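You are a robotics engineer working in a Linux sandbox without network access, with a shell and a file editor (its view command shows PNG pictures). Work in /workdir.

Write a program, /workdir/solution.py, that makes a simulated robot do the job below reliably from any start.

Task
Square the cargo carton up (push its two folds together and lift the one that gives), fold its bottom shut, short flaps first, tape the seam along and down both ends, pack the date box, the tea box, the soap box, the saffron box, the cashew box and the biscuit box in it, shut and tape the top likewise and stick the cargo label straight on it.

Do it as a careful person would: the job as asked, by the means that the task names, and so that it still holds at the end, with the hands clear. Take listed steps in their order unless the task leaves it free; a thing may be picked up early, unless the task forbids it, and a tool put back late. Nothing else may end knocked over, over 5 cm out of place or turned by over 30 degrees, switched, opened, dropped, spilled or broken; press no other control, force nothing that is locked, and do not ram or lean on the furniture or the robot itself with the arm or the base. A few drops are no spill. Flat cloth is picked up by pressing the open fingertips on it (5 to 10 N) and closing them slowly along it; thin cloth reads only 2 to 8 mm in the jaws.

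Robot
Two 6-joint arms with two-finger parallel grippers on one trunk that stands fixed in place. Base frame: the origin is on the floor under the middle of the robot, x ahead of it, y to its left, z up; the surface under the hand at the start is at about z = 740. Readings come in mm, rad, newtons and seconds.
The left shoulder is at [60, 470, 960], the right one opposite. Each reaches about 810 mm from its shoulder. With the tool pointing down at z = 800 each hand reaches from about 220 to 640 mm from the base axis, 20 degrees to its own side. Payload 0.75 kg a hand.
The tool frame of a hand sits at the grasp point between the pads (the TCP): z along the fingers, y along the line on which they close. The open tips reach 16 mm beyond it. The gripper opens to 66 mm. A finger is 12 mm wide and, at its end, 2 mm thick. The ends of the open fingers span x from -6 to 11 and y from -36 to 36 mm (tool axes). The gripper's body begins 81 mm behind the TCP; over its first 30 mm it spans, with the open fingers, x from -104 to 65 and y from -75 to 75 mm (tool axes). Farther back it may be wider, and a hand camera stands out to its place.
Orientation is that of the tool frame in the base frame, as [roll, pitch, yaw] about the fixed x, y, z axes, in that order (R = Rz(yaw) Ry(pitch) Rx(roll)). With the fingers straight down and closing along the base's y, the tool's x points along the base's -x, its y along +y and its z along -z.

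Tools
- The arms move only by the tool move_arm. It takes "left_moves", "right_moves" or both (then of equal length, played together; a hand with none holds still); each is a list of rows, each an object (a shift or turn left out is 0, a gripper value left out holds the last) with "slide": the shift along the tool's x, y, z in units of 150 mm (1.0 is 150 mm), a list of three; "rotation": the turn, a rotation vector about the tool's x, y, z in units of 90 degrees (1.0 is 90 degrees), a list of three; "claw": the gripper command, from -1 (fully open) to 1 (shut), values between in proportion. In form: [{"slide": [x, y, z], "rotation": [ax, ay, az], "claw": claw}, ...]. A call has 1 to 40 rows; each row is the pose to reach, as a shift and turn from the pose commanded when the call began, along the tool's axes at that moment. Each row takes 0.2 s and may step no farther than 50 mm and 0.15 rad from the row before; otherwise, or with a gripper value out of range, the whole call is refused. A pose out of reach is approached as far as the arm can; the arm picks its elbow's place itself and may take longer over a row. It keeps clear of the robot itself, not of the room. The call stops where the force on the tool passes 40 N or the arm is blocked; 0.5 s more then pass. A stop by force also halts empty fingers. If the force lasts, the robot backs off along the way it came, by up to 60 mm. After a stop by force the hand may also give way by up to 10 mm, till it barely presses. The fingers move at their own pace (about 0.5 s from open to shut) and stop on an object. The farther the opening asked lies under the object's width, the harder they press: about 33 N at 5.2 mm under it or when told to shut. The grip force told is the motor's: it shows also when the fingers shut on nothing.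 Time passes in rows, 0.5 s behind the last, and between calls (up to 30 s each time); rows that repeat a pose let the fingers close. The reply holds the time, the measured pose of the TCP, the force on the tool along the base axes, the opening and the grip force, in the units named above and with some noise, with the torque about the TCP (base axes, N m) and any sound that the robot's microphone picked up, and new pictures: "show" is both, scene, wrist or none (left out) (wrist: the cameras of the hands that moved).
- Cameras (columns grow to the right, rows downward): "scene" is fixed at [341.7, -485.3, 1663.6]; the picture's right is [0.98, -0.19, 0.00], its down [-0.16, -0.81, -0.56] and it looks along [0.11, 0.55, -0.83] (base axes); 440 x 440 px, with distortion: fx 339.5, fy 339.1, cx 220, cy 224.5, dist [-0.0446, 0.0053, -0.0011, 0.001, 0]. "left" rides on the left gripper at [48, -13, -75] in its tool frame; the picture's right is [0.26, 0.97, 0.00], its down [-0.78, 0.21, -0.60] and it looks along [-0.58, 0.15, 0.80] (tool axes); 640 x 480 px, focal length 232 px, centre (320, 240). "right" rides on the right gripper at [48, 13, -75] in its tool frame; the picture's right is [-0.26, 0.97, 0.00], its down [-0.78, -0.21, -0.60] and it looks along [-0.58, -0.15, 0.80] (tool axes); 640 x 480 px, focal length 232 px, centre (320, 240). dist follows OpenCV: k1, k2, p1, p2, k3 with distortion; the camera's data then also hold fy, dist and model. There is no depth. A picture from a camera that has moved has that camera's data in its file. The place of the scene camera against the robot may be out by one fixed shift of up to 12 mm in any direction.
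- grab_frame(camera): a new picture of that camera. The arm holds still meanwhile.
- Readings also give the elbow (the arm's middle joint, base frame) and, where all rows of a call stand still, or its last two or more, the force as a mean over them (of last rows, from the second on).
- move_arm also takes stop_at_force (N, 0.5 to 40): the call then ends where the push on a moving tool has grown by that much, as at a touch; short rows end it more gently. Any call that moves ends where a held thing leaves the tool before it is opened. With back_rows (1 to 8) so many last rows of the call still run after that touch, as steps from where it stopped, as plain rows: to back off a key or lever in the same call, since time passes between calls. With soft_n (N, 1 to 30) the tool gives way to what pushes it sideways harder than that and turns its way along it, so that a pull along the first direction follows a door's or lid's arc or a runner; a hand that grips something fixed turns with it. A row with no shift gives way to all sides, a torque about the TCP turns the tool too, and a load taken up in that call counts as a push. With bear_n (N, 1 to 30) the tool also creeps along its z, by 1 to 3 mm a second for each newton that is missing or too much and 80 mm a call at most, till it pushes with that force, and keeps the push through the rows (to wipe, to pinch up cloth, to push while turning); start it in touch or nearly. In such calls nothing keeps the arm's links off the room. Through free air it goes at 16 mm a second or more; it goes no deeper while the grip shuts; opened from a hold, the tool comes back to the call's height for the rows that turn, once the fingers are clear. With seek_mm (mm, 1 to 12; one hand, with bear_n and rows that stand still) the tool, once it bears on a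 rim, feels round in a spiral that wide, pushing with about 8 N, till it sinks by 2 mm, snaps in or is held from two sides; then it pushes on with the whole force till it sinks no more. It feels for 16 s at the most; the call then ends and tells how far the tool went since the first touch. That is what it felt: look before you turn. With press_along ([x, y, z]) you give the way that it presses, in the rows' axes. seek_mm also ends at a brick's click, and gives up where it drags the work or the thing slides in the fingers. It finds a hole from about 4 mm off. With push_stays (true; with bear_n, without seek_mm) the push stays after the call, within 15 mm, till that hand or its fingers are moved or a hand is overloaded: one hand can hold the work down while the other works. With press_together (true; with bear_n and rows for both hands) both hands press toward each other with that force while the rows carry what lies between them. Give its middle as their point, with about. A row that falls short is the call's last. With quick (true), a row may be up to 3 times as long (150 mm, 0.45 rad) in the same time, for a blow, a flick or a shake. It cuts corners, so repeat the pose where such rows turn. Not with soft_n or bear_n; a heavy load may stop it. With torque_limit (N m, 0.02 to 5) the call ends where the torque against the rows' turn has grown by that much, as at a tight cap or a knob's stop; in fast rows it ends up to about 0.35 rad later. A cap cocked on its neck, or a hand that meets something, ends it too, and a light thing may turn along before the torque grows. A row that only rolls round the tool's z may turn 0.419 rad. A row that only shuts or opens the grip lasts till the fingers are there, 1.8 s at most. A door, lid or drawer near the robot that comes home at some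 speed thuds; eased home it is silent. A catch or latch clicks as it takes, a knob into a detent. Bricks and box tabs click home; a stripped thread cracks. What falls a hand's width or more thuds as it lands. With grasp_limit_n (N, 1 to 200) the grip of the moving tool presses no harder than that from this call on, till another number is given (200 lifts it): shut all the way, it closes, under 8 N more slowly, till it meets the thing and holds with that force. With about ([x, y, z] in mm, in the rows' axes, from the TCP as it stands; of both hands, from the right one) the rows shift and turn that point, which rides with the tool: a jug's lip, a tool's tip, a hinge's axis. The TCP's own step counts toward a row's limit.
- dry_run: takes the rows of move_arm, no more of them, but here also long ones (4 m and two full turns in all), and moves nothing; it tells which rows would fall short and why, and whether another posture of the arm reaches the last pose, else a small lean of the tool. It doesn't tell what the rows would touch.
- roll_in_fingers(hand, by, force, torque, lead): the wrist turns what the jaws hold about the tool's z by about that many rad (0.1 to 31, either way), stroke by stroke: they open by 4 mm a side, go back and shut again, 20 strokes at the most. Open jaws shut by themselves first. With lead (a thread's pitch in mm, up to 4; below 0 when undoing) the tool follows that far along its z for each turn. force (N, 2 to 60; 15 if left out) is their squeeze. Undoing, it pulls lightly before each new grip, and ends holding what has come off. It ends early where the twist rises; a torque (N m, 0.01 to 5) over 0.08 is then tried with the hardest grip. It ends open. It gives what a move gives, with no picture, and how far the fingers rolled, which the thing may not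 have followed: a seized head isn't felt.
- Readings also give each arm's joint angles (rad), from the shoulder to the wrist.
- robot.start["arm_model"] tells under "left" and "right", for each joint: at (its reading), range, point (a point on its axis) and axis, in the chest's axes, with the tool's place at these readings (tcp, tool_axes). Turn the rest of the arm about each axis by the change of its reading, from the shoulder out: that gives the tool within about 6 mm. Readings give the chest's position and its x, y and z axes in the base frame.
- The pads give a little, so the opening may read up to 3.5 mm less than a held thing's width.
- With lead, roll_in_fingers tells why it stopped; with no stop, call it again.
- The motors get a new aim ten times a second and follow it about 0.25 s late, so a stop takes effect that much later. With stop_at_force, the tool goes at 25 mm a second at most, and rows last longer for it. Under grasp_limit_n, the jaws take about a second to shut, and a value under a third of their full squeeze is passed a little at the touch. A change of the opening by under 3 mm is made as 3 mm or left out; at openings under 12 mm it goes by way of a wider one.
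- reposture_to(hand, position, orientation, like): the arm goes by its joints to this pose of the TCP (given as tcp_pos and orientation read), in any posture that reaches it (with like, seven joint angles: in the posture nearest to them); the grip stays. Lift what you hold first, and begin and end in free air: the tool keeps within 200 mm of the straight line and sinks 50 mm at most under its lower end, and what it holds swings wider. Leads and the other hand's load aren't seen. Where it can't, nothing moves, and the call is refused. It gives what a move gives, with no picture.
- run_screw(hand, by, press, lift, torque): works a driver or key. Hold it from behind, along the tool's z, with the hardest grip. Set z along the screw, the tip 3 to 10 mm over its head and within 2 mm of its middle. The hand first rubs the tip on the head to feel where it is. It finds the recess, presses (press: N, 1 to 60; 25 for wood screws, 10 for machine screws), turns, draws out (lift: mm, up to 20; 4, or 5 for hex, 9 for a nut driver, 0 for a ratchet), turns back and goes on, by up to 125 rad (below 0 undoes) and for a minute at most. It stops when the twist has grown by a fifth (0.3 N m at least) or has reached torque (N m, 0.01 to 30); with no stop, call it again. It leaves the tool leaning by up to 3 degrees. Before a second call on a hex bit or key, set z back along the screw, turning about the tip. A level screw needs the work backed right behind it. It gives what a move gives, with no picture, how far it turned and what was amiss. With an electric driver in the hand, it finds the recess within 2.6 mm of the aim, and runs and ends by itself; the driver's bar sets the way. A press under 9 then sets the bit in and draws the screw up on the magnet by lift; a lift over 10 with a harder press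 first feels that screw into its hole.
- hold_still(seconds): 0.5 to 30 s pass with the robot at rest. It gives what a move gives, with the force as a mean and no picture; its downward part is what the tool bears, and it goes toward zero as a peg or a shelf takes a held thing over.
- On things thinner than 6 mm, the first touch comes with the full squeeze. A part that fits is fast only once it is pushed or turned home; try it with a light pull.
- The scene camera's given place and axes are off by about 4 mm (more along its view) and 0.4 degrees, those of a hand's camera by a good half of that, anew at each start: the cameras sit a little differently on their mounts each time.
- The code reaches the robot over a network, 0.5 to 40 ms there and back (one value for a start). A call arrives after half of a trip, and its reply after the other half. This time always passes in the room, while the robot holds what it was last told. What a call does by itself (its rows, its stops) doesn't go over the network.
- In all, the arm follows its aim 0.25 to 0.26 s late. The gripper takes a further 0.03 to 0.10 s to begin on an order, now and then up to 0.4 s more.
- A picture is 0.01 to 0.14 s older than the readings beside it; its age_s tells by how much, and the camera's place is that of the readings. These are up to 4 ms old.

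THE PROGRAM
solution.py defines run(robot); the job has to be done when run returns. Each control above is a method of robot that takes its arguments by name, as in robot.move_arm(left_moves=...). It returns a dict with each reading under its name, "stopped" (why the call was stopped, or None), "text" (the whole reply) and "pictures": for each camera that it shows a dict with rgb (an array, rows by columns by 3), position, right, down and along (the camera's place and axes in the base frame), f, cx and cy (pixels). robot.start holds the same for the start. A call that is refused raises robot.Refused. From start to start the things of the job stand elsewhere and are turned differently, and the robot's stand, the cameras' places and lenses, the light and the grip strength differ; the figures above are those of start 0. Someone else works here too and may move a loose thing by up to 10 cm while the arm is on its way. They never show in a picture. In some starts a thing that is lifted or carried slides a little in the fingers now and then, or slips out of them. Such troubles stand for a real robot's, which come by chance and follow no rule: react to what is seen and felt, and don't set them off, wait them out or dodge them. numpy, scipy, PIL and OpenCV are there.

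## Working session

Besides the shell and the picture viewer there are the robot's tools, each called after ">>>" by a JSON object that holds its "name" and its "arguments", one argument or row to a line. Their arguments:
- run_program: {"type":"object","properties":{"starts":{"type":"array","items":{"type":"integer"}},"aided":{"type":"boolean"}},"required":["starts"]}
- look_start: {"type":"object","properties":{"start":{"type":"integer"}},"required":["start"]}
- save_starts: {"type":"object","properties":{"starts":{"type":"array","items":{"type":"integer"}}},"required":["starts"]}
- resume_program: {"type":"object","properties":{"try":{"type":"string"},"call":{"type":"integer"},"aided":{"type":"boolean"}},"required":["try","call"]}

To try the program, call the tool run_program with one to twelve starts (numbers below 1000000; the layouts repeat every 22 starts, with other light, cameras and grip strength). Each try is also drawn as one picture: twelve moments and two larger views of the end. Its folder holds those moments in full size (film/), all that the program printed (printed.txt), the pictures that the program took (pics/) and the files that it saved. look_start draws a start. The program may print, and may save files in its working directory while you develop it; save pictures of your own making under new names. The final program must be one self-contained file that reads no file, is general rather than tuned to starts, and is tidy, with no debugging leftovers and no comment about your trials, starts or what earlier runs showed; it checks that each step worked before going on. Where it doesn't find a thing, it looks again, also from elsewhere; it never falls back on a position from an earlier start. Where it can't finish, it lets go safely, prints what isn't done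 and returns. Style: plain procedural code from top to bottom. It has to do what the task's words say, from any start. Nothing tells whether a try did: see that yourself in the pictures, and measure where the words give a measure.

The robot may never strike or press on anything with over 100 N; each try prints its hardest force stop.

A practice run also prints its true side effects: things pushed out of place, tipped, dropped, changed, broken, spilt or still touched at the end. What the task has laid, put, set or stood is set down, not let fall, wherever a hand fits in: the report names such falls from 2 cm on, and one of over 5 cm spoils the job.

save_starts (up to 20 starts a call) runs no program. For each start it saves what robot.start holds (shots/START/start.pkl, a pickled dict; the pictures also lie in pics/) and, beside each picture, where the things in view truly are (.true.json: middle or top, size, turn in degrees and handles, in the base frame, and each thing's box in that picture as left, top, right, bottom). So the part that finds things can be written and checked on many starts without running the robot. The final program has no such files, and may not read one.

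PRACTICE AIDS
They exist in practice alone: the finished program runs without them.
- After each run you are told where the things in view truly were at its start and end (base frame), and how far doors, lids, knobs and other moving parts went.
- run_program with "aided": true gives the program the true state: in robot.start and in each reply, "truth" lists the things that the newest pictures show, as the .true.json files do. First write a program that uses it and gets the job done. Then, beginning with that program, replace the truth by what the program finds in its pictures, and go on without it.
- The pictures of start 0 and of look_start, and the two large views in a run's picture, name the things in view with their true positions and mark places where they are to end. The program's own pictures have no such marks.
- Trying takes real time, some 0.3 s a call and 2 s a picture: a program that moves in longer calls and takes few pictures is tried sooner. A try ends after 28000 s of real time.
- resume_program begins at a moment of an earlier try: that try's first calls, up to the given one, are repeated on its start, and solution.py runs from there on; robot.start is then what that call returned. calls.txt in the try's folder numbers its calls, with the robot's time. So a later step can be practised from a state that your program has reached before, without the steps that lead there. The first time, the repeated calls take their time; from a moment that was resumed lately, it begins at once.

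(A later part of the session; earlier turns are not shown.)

```bash
cd /workdir; cat > dev/kin.py <<'EOF'
import math
import numpy as np
from scipy.spatial.transform import Rotation as Rot
HANDS = ('left', 'right')
SIDE = {'left': -1.0, 'right': 1.0}
SHOULDER = {'left': np.array([60., 470., 960.]), 'right': np.array([60., -470., 960.])}
UPPER = np.array([59.55, 0., 300.]); FORE = 300.0; HAND = 199.7
LIMITS = np.array([[-3.05, 3.05], [-1.81, 1.22], [0.2, 3.1], [-3.05, 3.05], [-1.83, 2.19], [-3.05, 3.05]])
def unit(v):
    v = np.asarray(v, float); return v / np.linalg.norm(v)
def rx(a):
    c, s = math.cos(a), math.sin(a); return np.array([[1, 0, 0], [0, c, -s], [0, s, c]])
def ry(a):
    c, s = math.cos(a), math.sin(a); return np.array([[c, 0, s], [0, 1, 0], [-s, 0, c]])
def rz(a):
    c, s = math.cos(a), math.sin(a); return np.array([[c, -s, 0], [s, c, 0], [0, 0, 1]])
def rotvec(v): return Rot.from_rotvec(v).as_matrix()
def logrot(R): return Rot.from_matrix(R).as_rotvec()
def rpy(o): return Rot.from_euler('xyz', o).as_matrix()
def wrap(a): return (a + math.pi) % (2 * math.pi) - math.pi
def frame(z, x):
    z = unit(z); x = np.asarray(x, float); x = unit(x - z * (x @ z)); return np.column_stack([x, np.cross(z, x), z])
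def chain(h, q):
    s = SIDE[h]; A = rz(s * q[0]); e = SHOULDER[h] + A @ ry(q[1]) @ UPPER
    B = A @ ry(q[1] + q[2]); w = e + B[:, 2] * FORE
    R = B @ rz(s * q[3]) @ ry(q[4]) @ rz(s * q[5])
    return e, w, w + R[:, 2] * HAND, R
def fk(h, q): return chain(h, q)[2:]
def ik_all(h, p, R):
    s = SIDE[h]; w = np.asarray(p, float) - R[:, 2] * HAND - SHOULDER[h]
    a = np.linalg.norm(UPPER); d = np.linalg.norm(w)
    c = (d * d - a * a - FORE ** 2) / (2 * a * FORE)
    if abs(c) > 1: return []
    bend = math.acos(c); off = math.atan2(UPPER[0], UPPER[2])
    lean = math.atan2(math.hypot(w[0], w[1]), w[2]) - math.atan2(FORE * math.sin(bend), a + FORE * c)
    q0, q1, q2 = s * math.atan2(w[1], w[0]), lean - off, bend + off
    M = (rz(s * q0) @ ry(q1 + q2)).T @ R; out = []
    for f in (1, -1):
        q = np.array([q0, q1, q2, s * math.atan2(f * M[1, 2], f * M[0, 2]), f * math.acos(max(-1, min(1, M[2, 2]))), s * math.atan2(f * M[2, 1], -f * M[2, 0])])
        if np.all(q >= LIMITS[:, 0]) and np.all(q <= LIMITS[:, 1]): out.append(q)
    return out
def ik(h, p, R, near=None):
    qs = ik_all(h, p, R)
    if not qs: return None
    if near is None: near = np.array([0, 0, 0, 0, 1, 0])
    return min(qs, key=lambda q: np.abs(q - near)[3:].sum())
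EOF
cat > dev/t.py <<'EOF'
import sys;sys.path.insert(0,'/workdir/dev')
from kin import *
import pickle
np.set_printoptions(precision=3,suppress=True,linewidth=200)
for i in (0,1,8):
  d=pickle.load(open(f'shots/{i}/start.pkl','rb'))
  for h in HANDS:
    m=d['arm_model'][h];q=np.delete(m['at'],2);p,R=fk(h,q)
    print(R.T@(np.array(m['tcp'])+[0,0,960]-p), logrot(R.T@np.array(m['tool_axes']).T), ik(h,p,R)-q)
    c=d['pictures'][h];Rt=rpy(d[h+'_orientation']);print('   cam',Rt.T@(c['position']-d[h+'_tcp_pos']),(Rt.T@np.column_stack([c['right'],c['down'],c['along']])).T.ravel())
EOF
python3 dev/t.py; python3 -c "import cv2,scipy,numpy;print(cv2.__version__,scipy.__version__,numpy.__version__)"; python3 -c "import matplotlib" ; python3 -c "import numba"; which gcc g++
```

```text
[-0.056 -0.012  0.096] [ 0.    -0.001 -0.001] [ 0. -0. -0.  0.  0.  0.]
   cam [ 47.224 -11.702 -75.559] [ 0.256  0.967  0.    -0.775  0.205 -0.598 -0.578  0.153  0.802]
[-0.032  0.049  0.054] [ 0.    -0.001  0.001] [ 0.  0. -0. -0.  0.  0.]
   cam [ 47.811  12.531 -74.252] [-0.257  0.966 -0.001 -0.775 -0.207 -0.597 -0.577 -0.153  0.802]
[-0.072  0.053  0.024] [ 0.    -0.001 -0.001] [ 0. -0.  0.  0.  0.  0.]
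   cam [ 47.61  -13.355 -75.45 ] [ 0.255  0.967 -0.    -0.776  0.204 -0.597 -0.577  0.153  0.802]
[-0.073  0.002 -0.031] [-0.    -0.001  0.001] [ 0.  0. -0.  0.  0.  0.]
   cam [ 47.501  12.569 -74.557] [-0.256  0.967  0.001 -0.776 -0.205 -0.596 -0.576 -0.153  0.803]
[-0.116  0.051  0.04 ] [-0.    -0.001 -0.001] [ 0. -0. -0.  0.  0.  0.]
   cam [ 47.724 -12.153 -75.526] [ 0.255  0.967 -0.001 -0.777  0.205 -0.595 -0.576  0.153  0.803]
[-0.045  0.013  0.133] [ 0.    -0.001  0.001] [ 0. -0.  0. -0. -0.  0.]
   cam [ 47.855  12.65  -74.687] [-0.256  0.967  0.    -0.776 -0.205 -0.596 -0.576 -0.153  0.803]
4.12.0 1.16.1 2.3.5Traceback (most recent call last):
  File "<string>", line 1, in <module>
    import matplotlib
ModuleNotFoundError: No module named 'matplotlib'
Traceback (most recent call last):
  File "<string>", line 1, in <module>
    import numba
ModuleNotFoundError: No module named 'numba'
which: no gcc in (/usr/local/sbin:/usr/local/bin:/usr/sbin:/usr/bin:/sbin:/bin)
which: no g++ in (/usr/local/sbin:/usr/local/bin:/usr/sbin:/usr/bin:/sbin:/bin)
```

```bash
cd /workdir; cat > dev/mot.py <<'EOF'
import pickle, time
from PIL import Image
np.set_printoptions(precision=1, suppress=True, linewidth=200)
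S = {}
LOG = []
def joints(h, r=None):
    return np.delete(np.array((r or S['last'])[h + '_joint angles'], float), 2)
def pose(h):
    r = S['last']; return np.array(r[h + '_tcp_pos'], float), rpy(r[h + '_orientation'])
def init(robot, state=None):
    S['robot'] = robot; S['last'] = robot.start; S['n'] = 0
    S['cmd'] = {h: pose(h) for h in HANDS}
    S['q'] = {h: joints(h) for h in HANDS}
    if state: S.update(state)
def note(r, tag=''):
    S['n'] += 1
    e = {k: v for k, v in r.items() if k != 'pictures'}
    e['cams'] = {c: dict(p) for c, p in r.get('pictures', {}).items()}
    e['cmd'] = dict(S['cmd']); e['q'] = dict(S['q']); e['n'] = S['n']; e['tag'] = tag
    LOG.append(e)
def save():
    pickle.dump(LOG, open('log.pkl', 'wb'))
def grab(cam, tag=''):
    r = S['robot'].grab_frame(camera=cam); note(r, tag); return r
STD = ('tcp_pos', 'orientation', 'wrist_force', 'moment', 'finger_gap', 'finger_force', 'joint angles', 'elbow', 'joints allow', 'chest', 'clock')
def play(paths, claws=None, tag='', **kw):
    n = max(len(v) for v in paths.values()); claws = claws or {}
    for a in range(0, n, 40):
        args = {}
        for h, path in paths.items():
            p0, R0 = S['cmd'][h]; rows = []
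            for i in range(a, min(n, a + 40)):
                p, R = path[min(i, len(path) - 1)]
                row = {'slide': list(R0.T @ (p - p0) / 150), 'rotation': list(logrot(R0.T @ R) / (math.pi / 2))}
                if claws.get(h) is not None: row['claw'] = claws[h]
                rows.append(row)
                q = ik(h, p, R, S['q'][h])
                if q is None: print('UNREACHABLE', h, tag, i, p)
                else: S['q'][h] = q
            args[h + '_moves'] = rows; S['cmd'][h] = (p, R)
        k = dict(kw)
        if a + 40 < n: k.pop('show', None)
        r = S['last'] = S['robot'].move_arm(**args, **k)
        extra = [l for l in r['text'].split('\n') if not any(s in l for s in STD)]
        if r['stopped'] or any('out of reach' in l for l in extra):
            for h in paths: S['cmd'][h] = pose(h); S['q'][h] = joints(h)
        note(r, tag)
        if extra or r['stopped']: print(S['n'], tag, '!!', r['stopped'], extra)
        if r['stopped']: break
    return r
def seg(a, b, step=30, turn=0.12):
    (p0, R0), (p, R) = a, b; p = np.array(p, float); rv = logrot(R0.T @ R)
    n = max(1, int(math.ceil(max(np.linalg.norm(p - p0) / step, np.linalg.norm(rv) / turn))))
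    return [(p0 + (p - p0) * i / n, R0 @ rotvec(rv * i / n)) for i in range(1, n + 1)]
def poly(h, pts, step=30, turn=0.12):
    out = []; a = S['cmd'][h]
    for b in pts: out += seg(a, b, step, turn); a = out[-1]
    return out
def jpath(h, p, R, step=35, turn=0.13, near=None):
    q0 = ik(h, *S['cmd'][h], S['q'][h]); q1 = ik(h, p, R, q0 if near is None else near)
    if q1 is None: raise RuntimeError('no ik %s %s' % (h, p))
    n = 1
    while True:
        path = [fk(h, q0 + (q1 - q0) * i / n) for i in range(n + 1)]
        if all(np.linalg.norm(b[0] - a[0]) <= step and np.linalg.norm(logrot(a[1].T @ b[1])) <= turn for a, b in zip(path, path[1:])) and np.abs(q1 - q0).max() / n < 0.2: return path[1:]
        n += 1
def goto(h, p, R, claw=None, **kw): return play({h: jpath(h, np.array(p, float), R)}, {h: claw}, **kw)
def line(h, p, R=None, claw=None, step=20, turn=0.1, **kw):
    return play({h: poly(h, [(p, S['cmd'][h][1] if R is None else R)], step, turn)}, {h: claw}, **kw)
def tilted(az, tilt, roll=0.):
    """tool pointing down, leaned by tilt towards azimuth az (deg); roll about its axis"""
    return rz(math.radians(az)) @ ry(math.pi - math.radians(tilt)) @ rz(math.radians(roll))
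def truth(name, r=None):
    for t in (r or S['last']).get('truth', []):
        if t['name'] == name: return t
def status(tag=''):
    r = S['last']; o = '%d %s t=%.0f' % (S['n'], tag, r['clock'])
    for h in HANDS: o += ' | %s %s d%s F%s g%.0f' % (h[0], pose(h)[0], pose(h)[0] - S['cmd'][h][0], np.array(r[h + '_wrist_force']), r[h + '_finger_gap'])
    print(o)
    a = {''.join(w[0] for w in t['name'].split()[2:]): t['now'] for t in r.get('truth', []) if 'now' in t}
    c = truth('cargo carton')
    if a or c: print('     ', a, c and (c['centre'], c['yaw'], c['tilt']))
EOF
cat > dev/mk.sh <<'EOF'
#!/bin/bash
cd /workdir; cat dev/kin.py dev/mot.py "$@" > solution.py
EOF
chmod +x dev/mk.sh
cat > dev/e1.py <<'EOF'
def run(robot):
    init(robot); t0=time.time()
    try:
        print(open('/workdir/dev/mk.sh').read()[:20])
    except Exception as e: print('no read', e)
    rng=np.random.default_rng(0)
    try:
        goto('right',[400,-250,1000],tilted(20,10))
        n=0
        while n<24:
            p=np.array([rng.uniform(200,550),rng.uniform(150,650),rng.uniform(860,1050)])
            R=tilted(rng.uniform(-120,60),rng.uniform(-10,50),rng.uniform(-90,90))
            q=ik('left',p,R)
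            if q is None or q[4]<0.3 or q[2]<0.4: continue
            c=p+R@[48,-13,-75]; v=R.T@unit(np.array([450,420,760])-c)
            if v@unit([-0.15,0.05,1])<0.94: continue
            goto('left',p,R,claw=-1,show='wrist',tag='cal'); n+=1
        print(time.time()-t0)
        goto('left',[420,120,1000],frame([0,-1,0],[0,0,-1]),claw=1)
        for p,R in [([420,60,1120],tilted(90,10)),([330,-30,1010],tilted(70,75)),([480,0,1050],tilted(90,50))]:
            if ik('right',p,R) is not None: goto('right',p,R,show='wrist',tag='hand')
        goto('left',[350,420,1000],tilted(0,0))
        goto('right',[400,-250,1000],tilted(20,10))
        for p,R in [([640,-300,900],tilted(0,25)),([700,-400,860],tilted(0,35)),([680,-500,860],tilted(0,35)),([640,-250,800],tilted(10,50)),([600,-400,800],tilted(0,50)),([640,-520,810],tilted(30,50)),([450,-400,950],tilted(0,0)),([330,-320,900],tilted(0,0))]:
            if ik('right',p,R) is not None: goto('right',p,R,show='wrist',tag='gun'); status()
    finally: save()
EOF
dev/mk.sh dev/e1.py
```

```text
(no output)
```

>>> {"name": "run_program", "arguments": {
  "starts": [0],
  "aided": true
}}

```text
start 0: the program ran to its end; ended at 126 s after 38 calls; force stops 0; side effects: none; picture: runs/004_start0/film.png
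truly, at the start (base frame, mm): cargo carton middle [427.0, 107.0, 742.0], turned -73.0 degrees; date box middle [347.0, 339.0, 758.0], turned -76.0 degrees; cargo carton inside top [385.0, 94.0, 828.0], turned -73.0 degrees; tea box middle [352.0, 494.0, 760.0], turned -90.0 degrees; soap box middle [657.0, 161.0, 755.0], turned 98.0 degrees; saffron box middle [480.0, 331.0, 751.0], turned -47.0 degrees; cashew box middle [605.0, 279.0, 759.0], turned 175.0 degrees; biscuit box middle [533.0, 547.0, 757.0], turned 87.0 degrees; cargo label middle [360.0, -310.0, 815.0], turned -65.0 degrees; cargo carton front bottom flap middle [338.0, 80.0, 742.0], turned to 0.0 degrees (shut 90.0, open 0.0); cargo carton left bottom flap middle [331.0, 115.0, 749.0], turned to 0.0 degrees (shut 90.0, open 0.0); cargo carton back bottom flap middle [387.0, -83.0, 752.0], turned to 0.0 degrees (shut 90.0, open 0.0); cargo carton left wall middle [417.0, 141.0, 749.0], turned to 2.0 degrees (shut 90.0, open 0.0); cargo carton back wall middle [477.0, -55.0, 752.0], turned to 178.0 degrees (shut 90.0, open 0.0); cargo carton left top flap middle [503.0, 167.0, 749.0], turned to 0.0 degrees (shut 90.0, open 0.0); cargo carton front top flap middle [517.0, 135.0, 742.0], turned to 0.0 degrees (shut 90.0, open 0.0)
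truly, at the end (base frame, mm): cargo carton middle [427.0, 107.0, 742.0], turned -73.0 degrees; date box middle [347.0, 339.0, 758.0], turned -76.0 degrees; cargo carton inside top [385.0, 94.0, 828.0], turned -73.0 degrees; tea box middle [352.0, 494.0, 760.0], turned -90.0 degrees; soap box middle [657.0, 161.0, 755.0], turned 98.0 degrees; saffron box middle [480.0, 331.0, 751.0], turned -47.0 degrees; cashew box middle [605.0, 279.0, 759.0], turned 175.0 degrees; biscuit box middle [533.0, 547.0, 757.0], turned 87.0 degrees; cargo label middle [360.0, -310.0, 815.0], turned -65.0 degrees; label feeder middle [383.0, -299.0, 777.0], turned -65.0 degrees; cargo carton right bottom flap middle [401.0, -115.0, 745.0], turned to -0.0 degrees (shut 90.0, open 0.0); cargo carton back bottom flap middle [387.0, -83.0, 752.0], turned to 0.0 degrees (shut 90.0, open 0.0); cargo carton back wall middle [477.0, -55.0, 752.0], turned to 178.0 degrees (shut 90.0, open 0.0); cargo carton left wall middle [417.0, 141.0, 749.0], turned to 2.0 degrees (shut 90.0, open 0.0); cargo carton left top flap middle [503.0, 167.0, 749.0], turned to 0.0 degrees (shut 90.0, open 0.0); cargo carton left bottom flap middle [331.0, 115.0, 749.0], turned to 0.0 degrees (shut 90.0, open 0.0)
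truly, parts that move: cargo carton front bottom flap turns from 90 (shut) to 0 (open) degrees: 0 at the start, 0 to 0 on the way, 0 at the end; cargo carton left bottom flap turns from 90 (shut) to 0 (open) degrees: 0 at the start, 0 to 0 on the way, 0 at the end; cargo carton back bottom flap turns from 90 (shut) to 0 (open) degrees: 0 at the start, 0 to 0 on the way, 0 at the end; cargo carton left wall turns from 90 (shut) to 0 (open) degrees: 2 at the start, 2 to 2 on the way, 2 at the end; cargo carton back wall turns from 90 (shut) to 0 (open) degrees: 178 at the start, 178 to 178 on the way, 178 at the end; cargo carton left top flap turns from 90 (shut) to 0 (open) degrees: 0 at the start, 0 to 0 on the way, 0 at the end; cargo carton front top flap turns from 90 (shut) to 0 (open) degrees: 0 at the start, 0 to 0 on the way, 0 at the end; cargo carton back top flap turns from 90 (shut) to 0 (open) degrees: 0 at the start, 0 to 0 on the way, 0 at the end
#!/bin/bash
cd /work
68.25926494598389
31  t=114 | l [ 351.1  418.8 1000. ] d[ 1.1 -1.2 -0. ] F[ 3.  -0.3 -0.8] g0 | r [ 634.6 -298.6  896.3] d[-5.4  1.4 -3.7] F[-3.9  0.1  0.2] g66
      {'btf': 0.0, 'bw': 178.0, 'bbf': 0.0, 'lw': 2.0} ([427.0, 107.0, 742.0], -73.0, 0)
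32  t=116 | l [ 351.   418.8 1000. ] d[ 1.  -1.2 -0. ] F[ 1.6 -0.3 -0.6] g0 | r [ 698.1 -398.1  858.5] d[-1.9  1.9 -1.5] F[-0.4 -0.2  1.2] g66
      {'lw': 2.0, 'ltf': 0.0, 'lbf': 0.0, 'btf': 0.0, 'ftf': 0.0} ([427.0, 107.0, 742.0], -73.0, 0)
33  t=117 | l [ 350.9  418.9 1000. ] d[ 0.9 -1.1 -0. ] F[ 2.4 -1.1  0.9] g0 | r [ 675.1 -498.1  839.2] d[ -4.9   1.9 -20.8] F[ 4.1 -0.1 -1.6] g66
      {'lw': 2.0, 'ltf': 0.0, 'lbf': 0.0, 'ftf': 0.0, 'fbf': 0.0} ([427.0, 107.0, 742.0], -73.0, 0)
34  t=120 | l [ 350.7  419.  1000. ] d[ 0.7 -1.  -0. ] F[ 1.4 -0.3  0.9] g0 | r [ 639.3 -245.3  803.5] d[-0.7  4.7  3.5] F[-0.1  0.4  0.8] g66
      {'rtf': -0.0, 'btf': 0.0, 'bw': 178.0, 'bbf': 0.0} ([427.0, 107.0, 742.0], -73.0, 0)
35  t=121 | l [ 350.7  419.1 1000. ] d[ 0.7 -0.9 -0. ] F[ 1.3 -0.6  0.3] g0 | r [ 596.1 -394.6  786.7] d[ -3.9   5.4 -13.3] F[ 3.2  0.5 -2.9] g66
      {'bw': 178.0, 'btf': 0.0, 'lw': 2.0, 'bbf': 0.0, 'ltf': 0.0} ([427.0, 107.0, 742.0], -73.0, 0)
36 gun !! None ["right hand out of reach, approached as far as the arm can: row 3 (row 3: the arm can't take that pose from this posture; short by 6.0 mm and 0.035 rad)"]
36  t=122 | l [ 350.3  419.  1000. ] d[ 0.3 -1.  -0. ] F[ 0.5 -0.6 -0.6] g0 | r [ 598.3 -441.7  774.2] d[0. 0. 0.] F[-3.3  0.3  2.2] g66
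      {'lw': 2.0, 'ltf': 0.0, 'lbf': 0.0, 'bw': 178.0, 'ftf': 0.0} ([427.0, 107.0, 742.0], -73.0, 0)
37  t=125 | l [ 350.2  419.1 1000. ] d[ 0.2 -0.9 -0. ] F[ 1.6  0.  -0.4] g0 | r [ 449.7 -403.3  939.9] d[ -0.3  -3.3 -10.1] F[ 0.5  0.2 -1.5] g66
      {'rbf': -0.0, 'rw': 2.0, 'bbf': 0.0, 'lw': 2.0, 'ltf': 0.0} ([427.0, 107.0, 742.0], -73.0, 0)
38  t=126 | l [ 350.2  419.1 1000. ] d[ 0.2 -0.9 -0. ] F[ 0.9 -0.3  0.2] g0 | r [ 334.1 -323.8  896.2] d[ 4.1 -3.8 -3.8] F[ 2.7  1.2 -0.5] g66
      {'rbf': -0.0, 'bbf': 0.0, 'bw': 178.0, 'lw': 2.0, 'ltf': 0.0, 'lbf': 0.0} ([427.0, 107.0, 742.0], -73.0, 0)
```

```bash
cd /workdir; cat > dev/mont.py <<'EOF'
import sys,pickle,glob
from PIL import Image, ImageDraw
# usage: mont.py run cols scale cam[:tag] [n,n,...]
def last_run():
    return sorted(glob.glob('/workdir/runs/*'),key=lambda s:int(s.split('/')[-1].split('_')[0]))[-1]
if __name__=='__main__':
    run=last_run() if sys.argv[1]=='-' else glob.glob('/workdir/runs/%s*'%sys.argv[1])[0]
    cols=int(sys.argv[2]);sc=float(sys.argv[3]);cams,_,tag=sys.argv[4].partition(':')
    ns=eval('['+sys.argv[5]+']') if len(sys.argv)>5 else None
    L=pickle.load(open(run+'/log.pkl','rb'));ims=[]
    for e in L:
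        if ns and e['n'] not in ns: continue
        if tag and not any(e['tag'].startswith(t) for t in tag.split(',')): continue
        for c,p in e['cams'].items():
            if c in cams.split(',') or cams=='all':
                im=Image.fromarray(p['rgb'])
                if c!='scene': im=im.rotate(180)
                im=im.resize((int(im.width*sc),int(im.height*sc)),Image.LANCZOS)
                ImageDraw.Draw(im).text((3,3),'%d %s %s'%(e['n'],c[0],e['tag']),fill=(255,255,0));ims.append(im)
    w=max(i.width for i in ims);h=max(i.height for i in ims)
    W=Image.new('RGB',(w*cols,h*((len(ims)+cols-1)//cols)))
    for k,i in enumerate(ims):W.paste(i,(k%cols*w,k//cols*h))
    W.save('/workdir/v.png');print(run,len(ims),W.size)
EOF
python3 dev/mont.py - 3 0.9 right:hand,gun 26,27,28,31,32,33,34,35,38
```

```text
/workdir/runs/004_start0 8 (1728, 1296)
```

View /workdir/v.png

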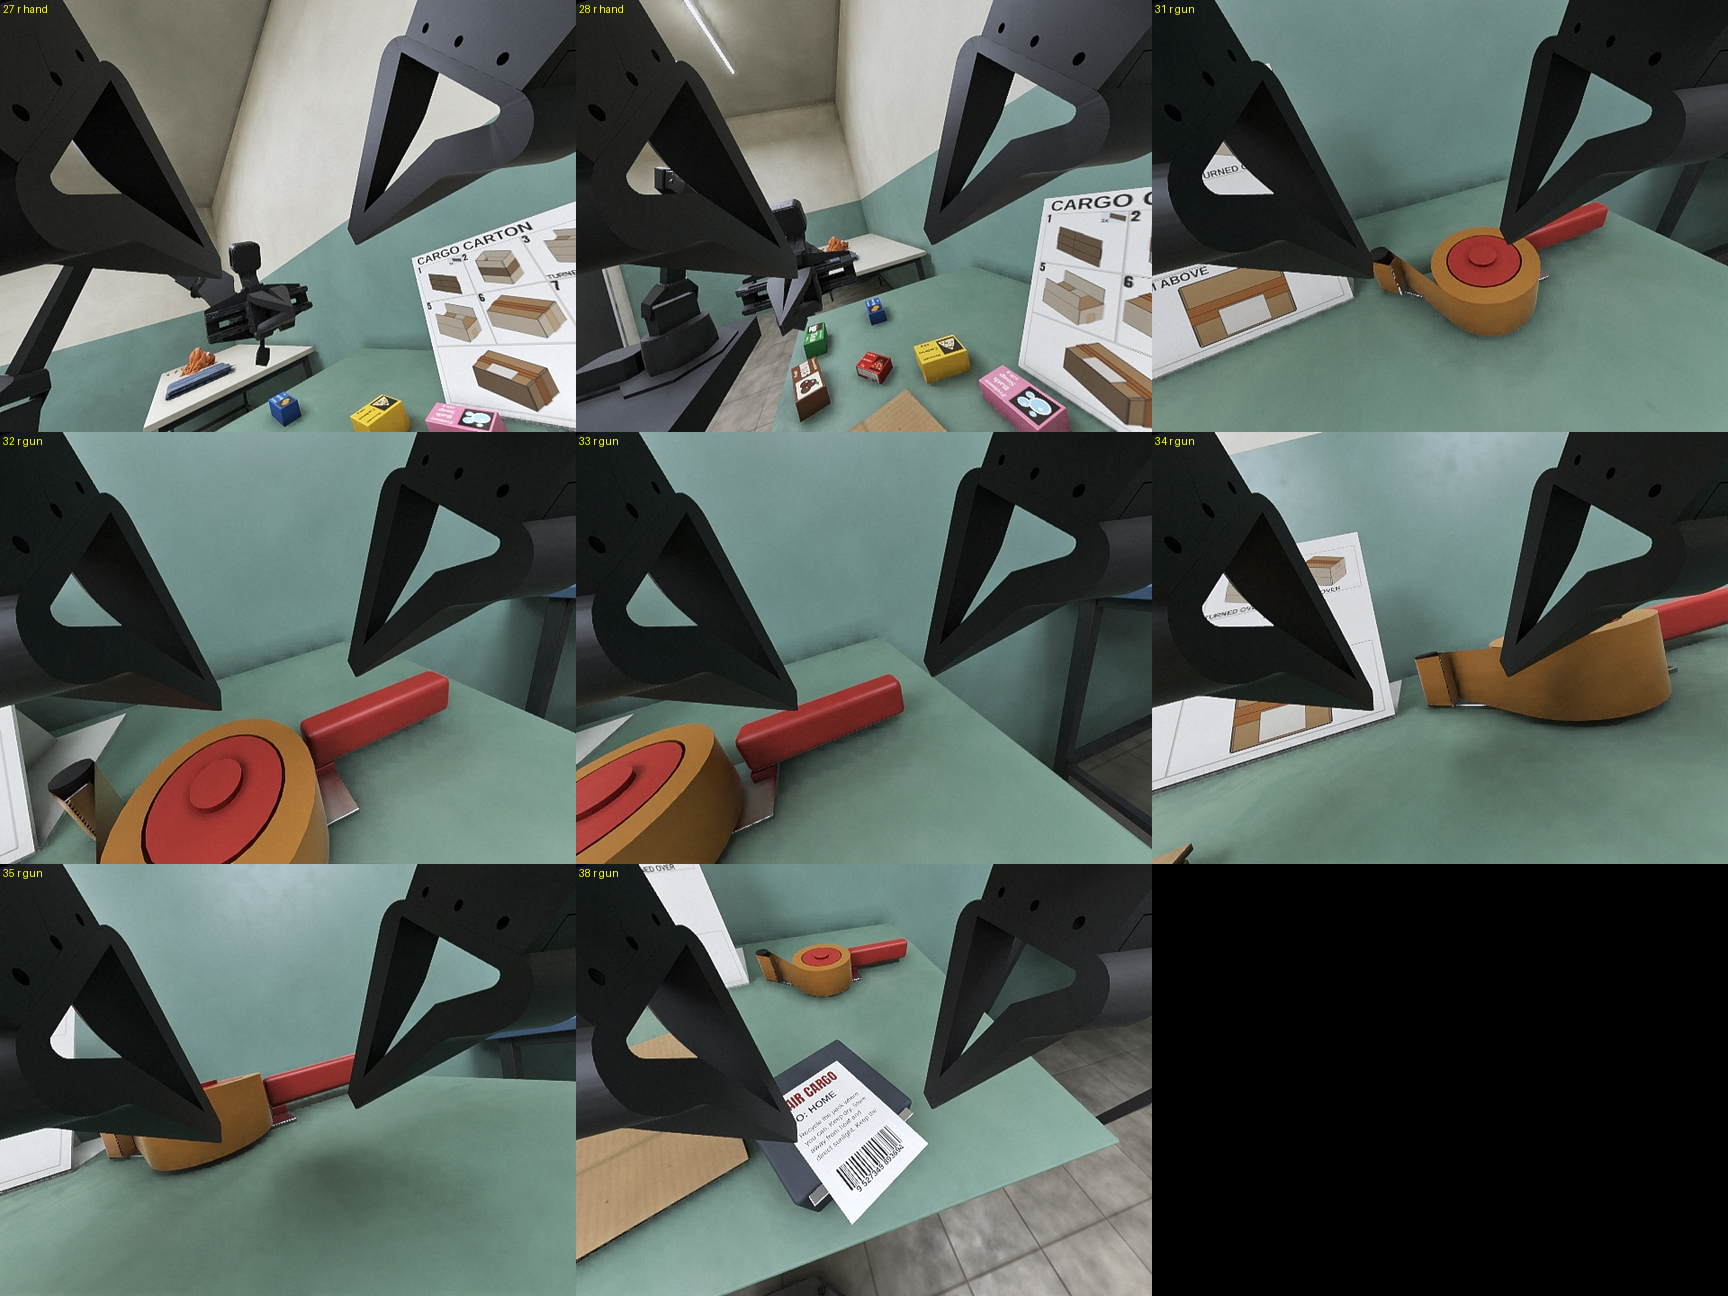

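```bash
cd /workdir; cat > dev/t.py <<'EOF'
import sys;sys.path.insert(0,'/workdir/dev')
from kin import *
import pickle,itertools
from scipy.optimize import least_squares
np.set_printoptions(precision=1,suppress=True,linewidth=200)
L=pickle.load(open('runs/004_start0/log.pkl','rb'))
seen=set()
for e in L:
    for t in e['truth']:
        if t['name'] not in seen and ('gun' in t['name'] or 'tape' in t['name'] or 'label' in t['name']): seen.add(t['name']);print(t)
def corners(t):
    s=np.array(t['size'])/2;R=Rot.from_euler('z',t['yaw'],degrees=True).as_matrix()
    return np.array([np.array(t['centre'])+R@(s*np.array(k)) for k in itertools.product([-1,1],repeat=3)])
D=[]
for e in L:
    if e['tag']!='cal': continue
    c=e['cams']['left'];T=[t for t in e['truth'] if 'box' in t and t['name'].endswith(' box')]
    T=[t for t in T if t['box'][0]>1 and t['box'][1]>1 and t['box'][2]<638 and t['box'][3]<478]
    if len(T)<3: continue
    R0=np.column_stack([c['right'],c['down'],c['along']]);tcp=np.array(e['left_tcp_pos']);Rt=rpy(e['left_orientation'])
    def res(x):
        dR=Rt@Rot.from_rotvec(np.radians(x[3:])).as_matrix()@Rt.T;R=dR@R0;p=tcp+Rt@x[:3]+dR@(c['position']-tcp);o=[]
        for t in T:
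            q=(corners(t)-p)@R;uv=q[:,:2]/q[:,2:]*c['f']+[320,240]
            o+=list(np.r_[uv.min(0),uv.max(0)]-t['box'])
        return np.array(o)
    s=least_squares(res,np.zeros(6),loss='soft_l1',f_scale=0.5);s=least_squares(res,s.x,loss='cauchy',f_scale=0.5)
    q=np.delete(e['left_joint angles'],2)
    print(e['n'],len(T),'tool shift',s.x[:3],'rot',s.x[3:],'med %.2f'%np.median(np.abs(s.fun)),'q',np.degrees(q).round(),'cmd-meas',np.degrees(e['q']['left']-q))
    D.append((q,T,Rt.T@(c['position']-tcp),Rt.T@R0,c['f']))
def mk(model,n):
    def res(x):
        o=[]
        for q,T,cp,cR,f in D:
            p,Rt=model(q,x);p=p+Rt@cp;R=Rt@cR
            for t in T:
                v=(corners(t)-p)@R;uv=v[:,:2]/v[:,2:]*f+[320,240]
                o+=list(np.r_[uv.min(0),uv.max(0)]-t['box'])
        return np.r_[o,x*0.02]
    s=least_squares(res,np.zeros(n),loss='soft_l1',f_scale=0.5);s=least_squares(res,s.x,loss='cauchy',f_scale=0.7)
    print(model.__name__,s.x,'med %.2f p75 %.2f'%tuple(np.percentile(np.abs(s.fun),[50,75])))
def m_joint(q,x): return fk('left',q+np.radians(x))
def m_tool(q,x):
    p,R=fk('left',q);return p+R@x[:3],R@rotvec(np.radians(x[3:]))
def m_both(q,x):
    p,R=fk('left',q+np.radians(x[6:]));return p+R@x[:3],R@rotvec(np.radians(x[3:6]))
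mk(m_joint,6);mk(m_tool,6);mk(m_both,12)
EOF
python3 dev/t.py
```

```text
{'name': 'cargo label', 'centre': [360.0, -310.0, 815.0], 'size': [76.0, 114.0, 0.0], 'yaw': -65.0, 'tilt': 0, 'foot_top_z': [814.0, 816.0]}
{'name': 'label feeder', 'centre': [383.0, -299.0, 777.0], 'size': [120.0, 118.0, 75.0], 'yaw': -65.0, 'tilt': 0, 'foot_top_z': [740.0, 815.0]}
{'name': 'red tape gun', 'centre': [720.0, -388.0, 769.0], 'size': [307.0, 125.0, 58.0], 'yaw': 92.0, 'tilt': 0, 'foot_top_z': [740.0, 798.0], 'handles': [[741.0, -480.0, 769.0]]}
m_joint [0. 0. 0. 0. 0. 0.] med 0.00 p75 0.00
m_tool [0. 0. 0. 0. 0. 0.] med 0.00 p75 0.00
m_both [0. 0. 0. 0. 0. 0. 0. 0. 0. 0. 0. 0.] med 0.00 p75 0.00
```

```bash
cd /workdir; python3 -c "
import pickle
L=pickle.load(open('runs/004_start0/log.pkl','rb'))
print(L[3]['truth'][:4]); print(L[3].keys())"; ls runs/004_start0/pics | head -8
```

```text
[{'name': 'cargo carton', 'centre': [427.0, 107.0, 742.0], 'size': [240.0, 101.0, 4.0], 'yaw': -73.0, 'tilt': 0, 'foot_top_z': [740.0, 743.0]}, {'name': 'date box', 'centre': [347.0, 339.0, 758.0], 'size': [100.0, 55.0, 36.0], 'yaw': -76.0, 'tilt': 0, 'foot_top_z': [740.0, 776.0]}, {'name': 'cargo carton inside', 'top': [385.0, 94.0, 828.0], 'size': [228.0, 158.0], 'yaw': -73.0}, {'name': 'tea box', 'centre': [352.0, 494.0, 760.0], 'size': [90.0, 52.0, 40.0], 'yaw': -90.0, 'tilt': 0, 'foot_top_z': [740.0, 780.0]}]
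dict_keys(['stopped', 'text', 'clock', 'left_tcp_pos', 'left_orientation', 'left_wrist_force', 'left_moment', 'left_finger_gap', 'left_finger_force', 'left_joint angles', 'left_elbow', 'right_tcp_pos', 'right_orientation', 'right_wrist_force', 'right_moment', 'right_finger_gap', 'right_finger_force', 'right_joint angles', 'right_elbow', "left joints allow a turn about the tool's z of", 'chest position', 'chest axes', 'truth', 'cams', 'cmd', 'q', 'n', 'tag'])
000_left.json
000_left.png
000_right.json
000_right.png
000_scene.json
000_scene.png
002_left.json
002_left.png
```

```bash
cd /workdir; cat > dev/truecam.py <<'EOF'
"""dev only: true camera pose from box tops"""
import sys;sys.path.insert(0,'/workdir/dev')
from kin import *
import pickle,itertools,json,cv2,os
from scipy.optimize import least_squares
def corners(t):
    s=np.array(t['size'])/2;R=rz(math.radians(t['yaw']))
    return np.array([np.array(t['centre'])+R@(s*np.array(k)) for k in itertools.product([-1,1],repeat=3)])
def Hbox(t,p,R,f,m,k=1.0):
    # rectified px -> image px
    Rb=rz(math.radians(t['yaw']));sx,sy,sz=t['size'];o=np.array(t['centre'])+Rb@[-sx/2-m,sy/2+m,sz/2]
    K=np.array([[f,0,319.5],[0,f,239.5],[0,0,1]])
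    return K@R.T@np.column_stack([Rb[:,0]/k,-Rb[:,1]/k,o-p]),(int((sx+2*m)*k),int((sy+2*m)*k))
def templates():
    if os.path.exists('/workdir/dev/tpl.pkl'): return pickle.load(open('/workdir/dev/tpl.pkl','rb'))
    acc={}
    for i in (3,4,6,7,15,17,18):
        d=pickle.load(open(f'/workdir/shots/{i}/start.pkl','rb'));c=d['pictures']['left']
        T=[t for t in json.load(open(f'/workdir/shots/{i}/pics/000_left.true.json'))['things'] if 'box' in t and t['name'].endswith(' box')]
        T=[t for t in T if t['box'][0]>1 and t['box'][1]>1 and t['box'][2]<638 and t['box'][3]<478]
        R0=np.column_stack([c['right'],c['down'],c['along']])
        def res(x):
            R=rotvec(x[3:]/57)@R0;o=[]
            for t in T:
                q=(corners(t)-c['position']-x[:3])@R;uv=q[:,:2]/q[:,2:]*c['f']+[320,240];o+=list(np.r_[uv.min(0),uv.max(0)]-t['box'])
            return np.array(o)
        x=least_squares(res,np.zeros(6)).x
        for t in T:
            H,sz=Hbox(t,c['position']+x[:3],rotvec(x[3:]/57)@R0,c['f'],0)
            acc.setdefault(t['name'],[]).append(cv2.warpPerspective(c['rgb'],H,sz,flags=cv2.INTER_CUBIC|cv2.WARP_INVERSE_MAP))
    tp={k:np.median(v,0).astype(np.uint8) for k,v in acc.items()}
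    pickle.dump(tp,open('/workdir/dev/tpl.pkl','wb'));return tp
def box_points(c,T):
    tp=templates();R0=np.column_stack([c['right'],c['down'],c['along']]);P=[];U=[]
    for t in T:
        if t['name'] not in tp: continue
        m=45;H,sz=Hbox(t,c['position'],R0,c['f'],m)
        if (np.array(t['centre'])-c['position'])@R0[:,2]<50: continue
        im=cv2.warpPerspective(c['rgb'],H,sz,flags=cv2.INTER_CUBIC|cv2.WARP_INVERSE_MAP);tm=tp[t['name']]
        r=cv2.matchTemplate(cv2.GaussianBlur(im,(0,0),2),cv2.GaussianBlur(tm,(0,0),2),cv2.TM_CCOEFF_NORMED);_,v,_,l=cv2.minMaxLoc(r)
        if v<0.6: continue
        W=np.array([[1,0,l[0]],[0,1,l[1]]],np.float32);g=lambda a:cv2.cvtColor(a,cv2.COLOR_RGB2GRAY).astype(np.float32)
        try: cc,W=cv2.findTransformECC(g(tm),g(im),W,cv2.MOTION_AFFINE,(3,100,1e-5),None,5)
        except cv2.error: continue
        if cc<0.93: continue
        sx,sy,h=t['size'];Rb=rz(math.radians(t['yaw']))
        for a,b in ((.3,.5),(.7,.5)):
            u=H@np.r_[W@[a*sx,b*sy,1],1];U.append(u[:2]/u[2]+0.5);P.append(np.array(t['centre'])+Rb@[(a-.5)*sx,(.5-b)*sy,h/2])
    return np.array(P),np.array(U)
if __name__=='__main__':
    np.set_printoptions(precision=1,suppress=True,linewidth=200)
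    L=pickle.load(open(sys.argv[1]+'/log.pkl','rb'));D=[]
    for e in L:
        if e['tag']!='cal': continue
        c=e['cams']['left'];P,U=box_points(c,e['truth'])
        if len(P)<6: continue
        R0=np.column_stack([c['right'],c['down'],c['along']]);tcp=np.array(e['left_tcp_pos']);Rt=rpy(e['left_orientation'])
        def res(x):
            dR=Rt@rotvec(np.radians(x[3:]))@Rt.T;R=dR@R0;p=tcp+Rt@x[:3]+dR@(c['position']-tcp)
            q=(P-p)@R;return (q[:,:2]/q[:,2:]*c['f']+[320,240]-U).ravel()
        s=least_squares(res,np.zeros(6));q=np.delete(e['left_joint angles'],2)
        print(e['n'],len(P)//2,'shift',s.x[:3],'rot',s.x[3:],'rms %.2f'%np.std(s.fun),'q',np.degrees(q).round(),'cmd-meas',np.degrees(e['q']['left']-q))
        D.append((q,P,U,Rt.T@(c['position']-tcp),Rt.T@R0,c['f']))
    def mk(model,n):
        def res(x):
            o=[]
            for q,P,U,cp,cR,f in D:
                p,Rt=model(q,x);v=(P-p-Rt@cp)@(Rt@cR);o+=list((v[:,:2]/v[:,2:]*f+[320,240]-U).ravel())
            return np.r_[o,x*0.02]
        s=least_squares(res,np.zeros(n))
        print(model.__name__,s.x,'rms %.2f'%np.std(s.fun))
    def m_joint(q,x): return fk('left',q+np.radians(x))
    def m_tool(q,x):
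        p,R=fk('left',q);return p+R@x[:3],R@rotvec(np.radians(x[3:]))
    def m_both(q,x):
        p,R=fk('left',q+np.radians(x[6:]));return p+R@x[:3],R@rotvec(np.radians(x[3:6]))
    mk(m_joint,6);mk(m_tool,6);mk(m_both,12)
EOF
python3 dev/truecam.py runs/004_start0
```

```text
3 3 shift [ 7.5 -0.6  5.8] rot [-2.5  3.3  1. ] rms 0.14 q [-36.  -5. 104.  25.  83. -63.] cmd-meas [ 0.2 -0.5  0.1 -0.1 -0.2  0. ]
5 4 shift [-4.8 -0.1  2. ] rot [-1.2 -2.7  1.1] rms 0.11 q [ 22. -18. 113.  -1.  80.  50.] cmd-meas [ 0.3 -0.4 -0.6  0.2  0.2 -0.4]
6 3 shift [ 0.5 -0.8  1.1] rot [ 3.  -1.2  1.9] rms 0.14 q [ 12.  20.  90.  -9.  68. 131.] cmd-meas [-0.3  0.3 -0.4 -0.  -0.1  0.5]
13 4 shift [-1.8 -2.1  4.3] rot [-3.8  2.3  1.1] rms 0.12 q [  6.  23.  89.  -2.  77. -50.] cmd-meas [ 0.3  0.3 -0.2 -0.4 -0.2 -0.1]
17 3 shift [-6.3 -7.5 -4.2] rot [-1.  -3.4  1.3] rms 0.04 q [ 44. -59. 147. -42.  65.  49.] cmd-meas [-0.2  0.1  0.1  0.  -0.3 -0.3]
18 4 shift [ 1.9 -0.7  3.4] rot [-2.8 -1.5  2.4] rms 0.18 q [  0.  -5. 109.   9.  60.   9.] cmd-meas [-0.1  0.5 -0.5  0.3 -0.3 -0.1]
20 3 shift [ 2.9 -4.7  4.4] rot [0.9 3.1 2.6] rms 0.09 q [ -13.  -21.  136.   31.   58. -115.] cmd-meas [ 0.6 -0.2  0.3 -0.2 -0.   0.1]
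22 4 shift [-4.1 -5.   4.7] rot [2.5 2.2 2.5] rms 0.17 q [ -10.  -10.  121.   24.   60. -159.] cmd-meas [-0.2 -0.5  0.5  0.1 -0.4 -0.3]
25 3 shift [9.  1.1 0.4] rot [-1.9  3.2  1.7] rms 0.11 q [-49. -63. 151.  25.  73. -69.] cmd-meas [ 0.3  0.1 -0.1 -0.7 -0.2  0.3]
m_joint [ 1.7  0.2  0.2 -3.6 -1.   1. ] rms 1.43
m_tool [ 7.6 -1.2 10.8 -0.4 -1.6  1.3] rms 10.52
m_both [-1.3 -1.9  3.5 -0.4  0.4 -0.6  1.8 -0.5  0.6 -3.6 -1.1  0.6] rms 1.20
```

```bash
cd /workdir; python3 -c "
import json,glob,numpy as np
np.set_printoptions(precision=1,suppress=True)
acc={}
for f in sorted(glob.glob('shots/*/pics/*.true.json')):
    T=json.load(open(f))['things'];c=[t for t in T if t['name']=='cargo carton']
    if not c: continue
    c=c[0];a=np.radians(c['yaw']+90);R=np.array([[np.cos(a),-np.sin(a),0],[np.sin(a),np.cos(a),0],[0,0,1]])
    o=np.array(c['centre']);o[2]=740
    for t in T:
        if 'pivot' in t: acc.setdefault(t['name'],[]).append(np.r_[(np.array(t['centre'])-o)@R,(np.array(t['pivot'])-o)@R,t['now']])
for k,v in acc.items(): print(k,len(v),np.mean(v,0),np.std(v,0).max().round(1))
from PIL import Image
W=Image.new('RGB',(1280,960))
for k,i in enumerate((3,11,16,14)): W.paste(Image.open(f'shots/{i}/pics/000_right.png').rotate(180),(k%2*640,k//2*480))
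W.save('v.png')
"
```

```text
cargo carton front bottom flap 60 [-93.9  -0.    2.  -50.8   0.    2.    0. ] 0.6
cargo carton left bottom flap 60 [-90.   35.1   9.  -46.8  35.1   9.    0. ] 0.7
cargo carton back bottom flap 60 [ -93.9 -170.    12.   -50.7 -169.9   12.     0. ] 1.0
cargo carton left wall 57 [  0.   35.1   9.    0.  -49.8  10.    2. ] 0.4
cargo carton back wall 60 [   0.1 -169.9   12.     0.1 -289.9   10.   178. ] 1.4
cargo carton left top flap 12 [89.9 35.5  9.  46.6 35.3  9.   0. ] 0.5
cargo carton front top flap 33 [94.   0.   2.  50.8  0.   2.   0. ] 0.6
cargo carton right bottom flap 12 [ -89.4 -205.1    5.   -46.1 -205.     5.     0. ] 0.9
cargo carton right wall 12 [   0.7 -205.3    5.     0.5 -120.     3.     2. ] 0.8
cargo carton back top flap 39 [  93.7 -170.    12.    50.7 -169.9   12.     0. ] 0.7
```

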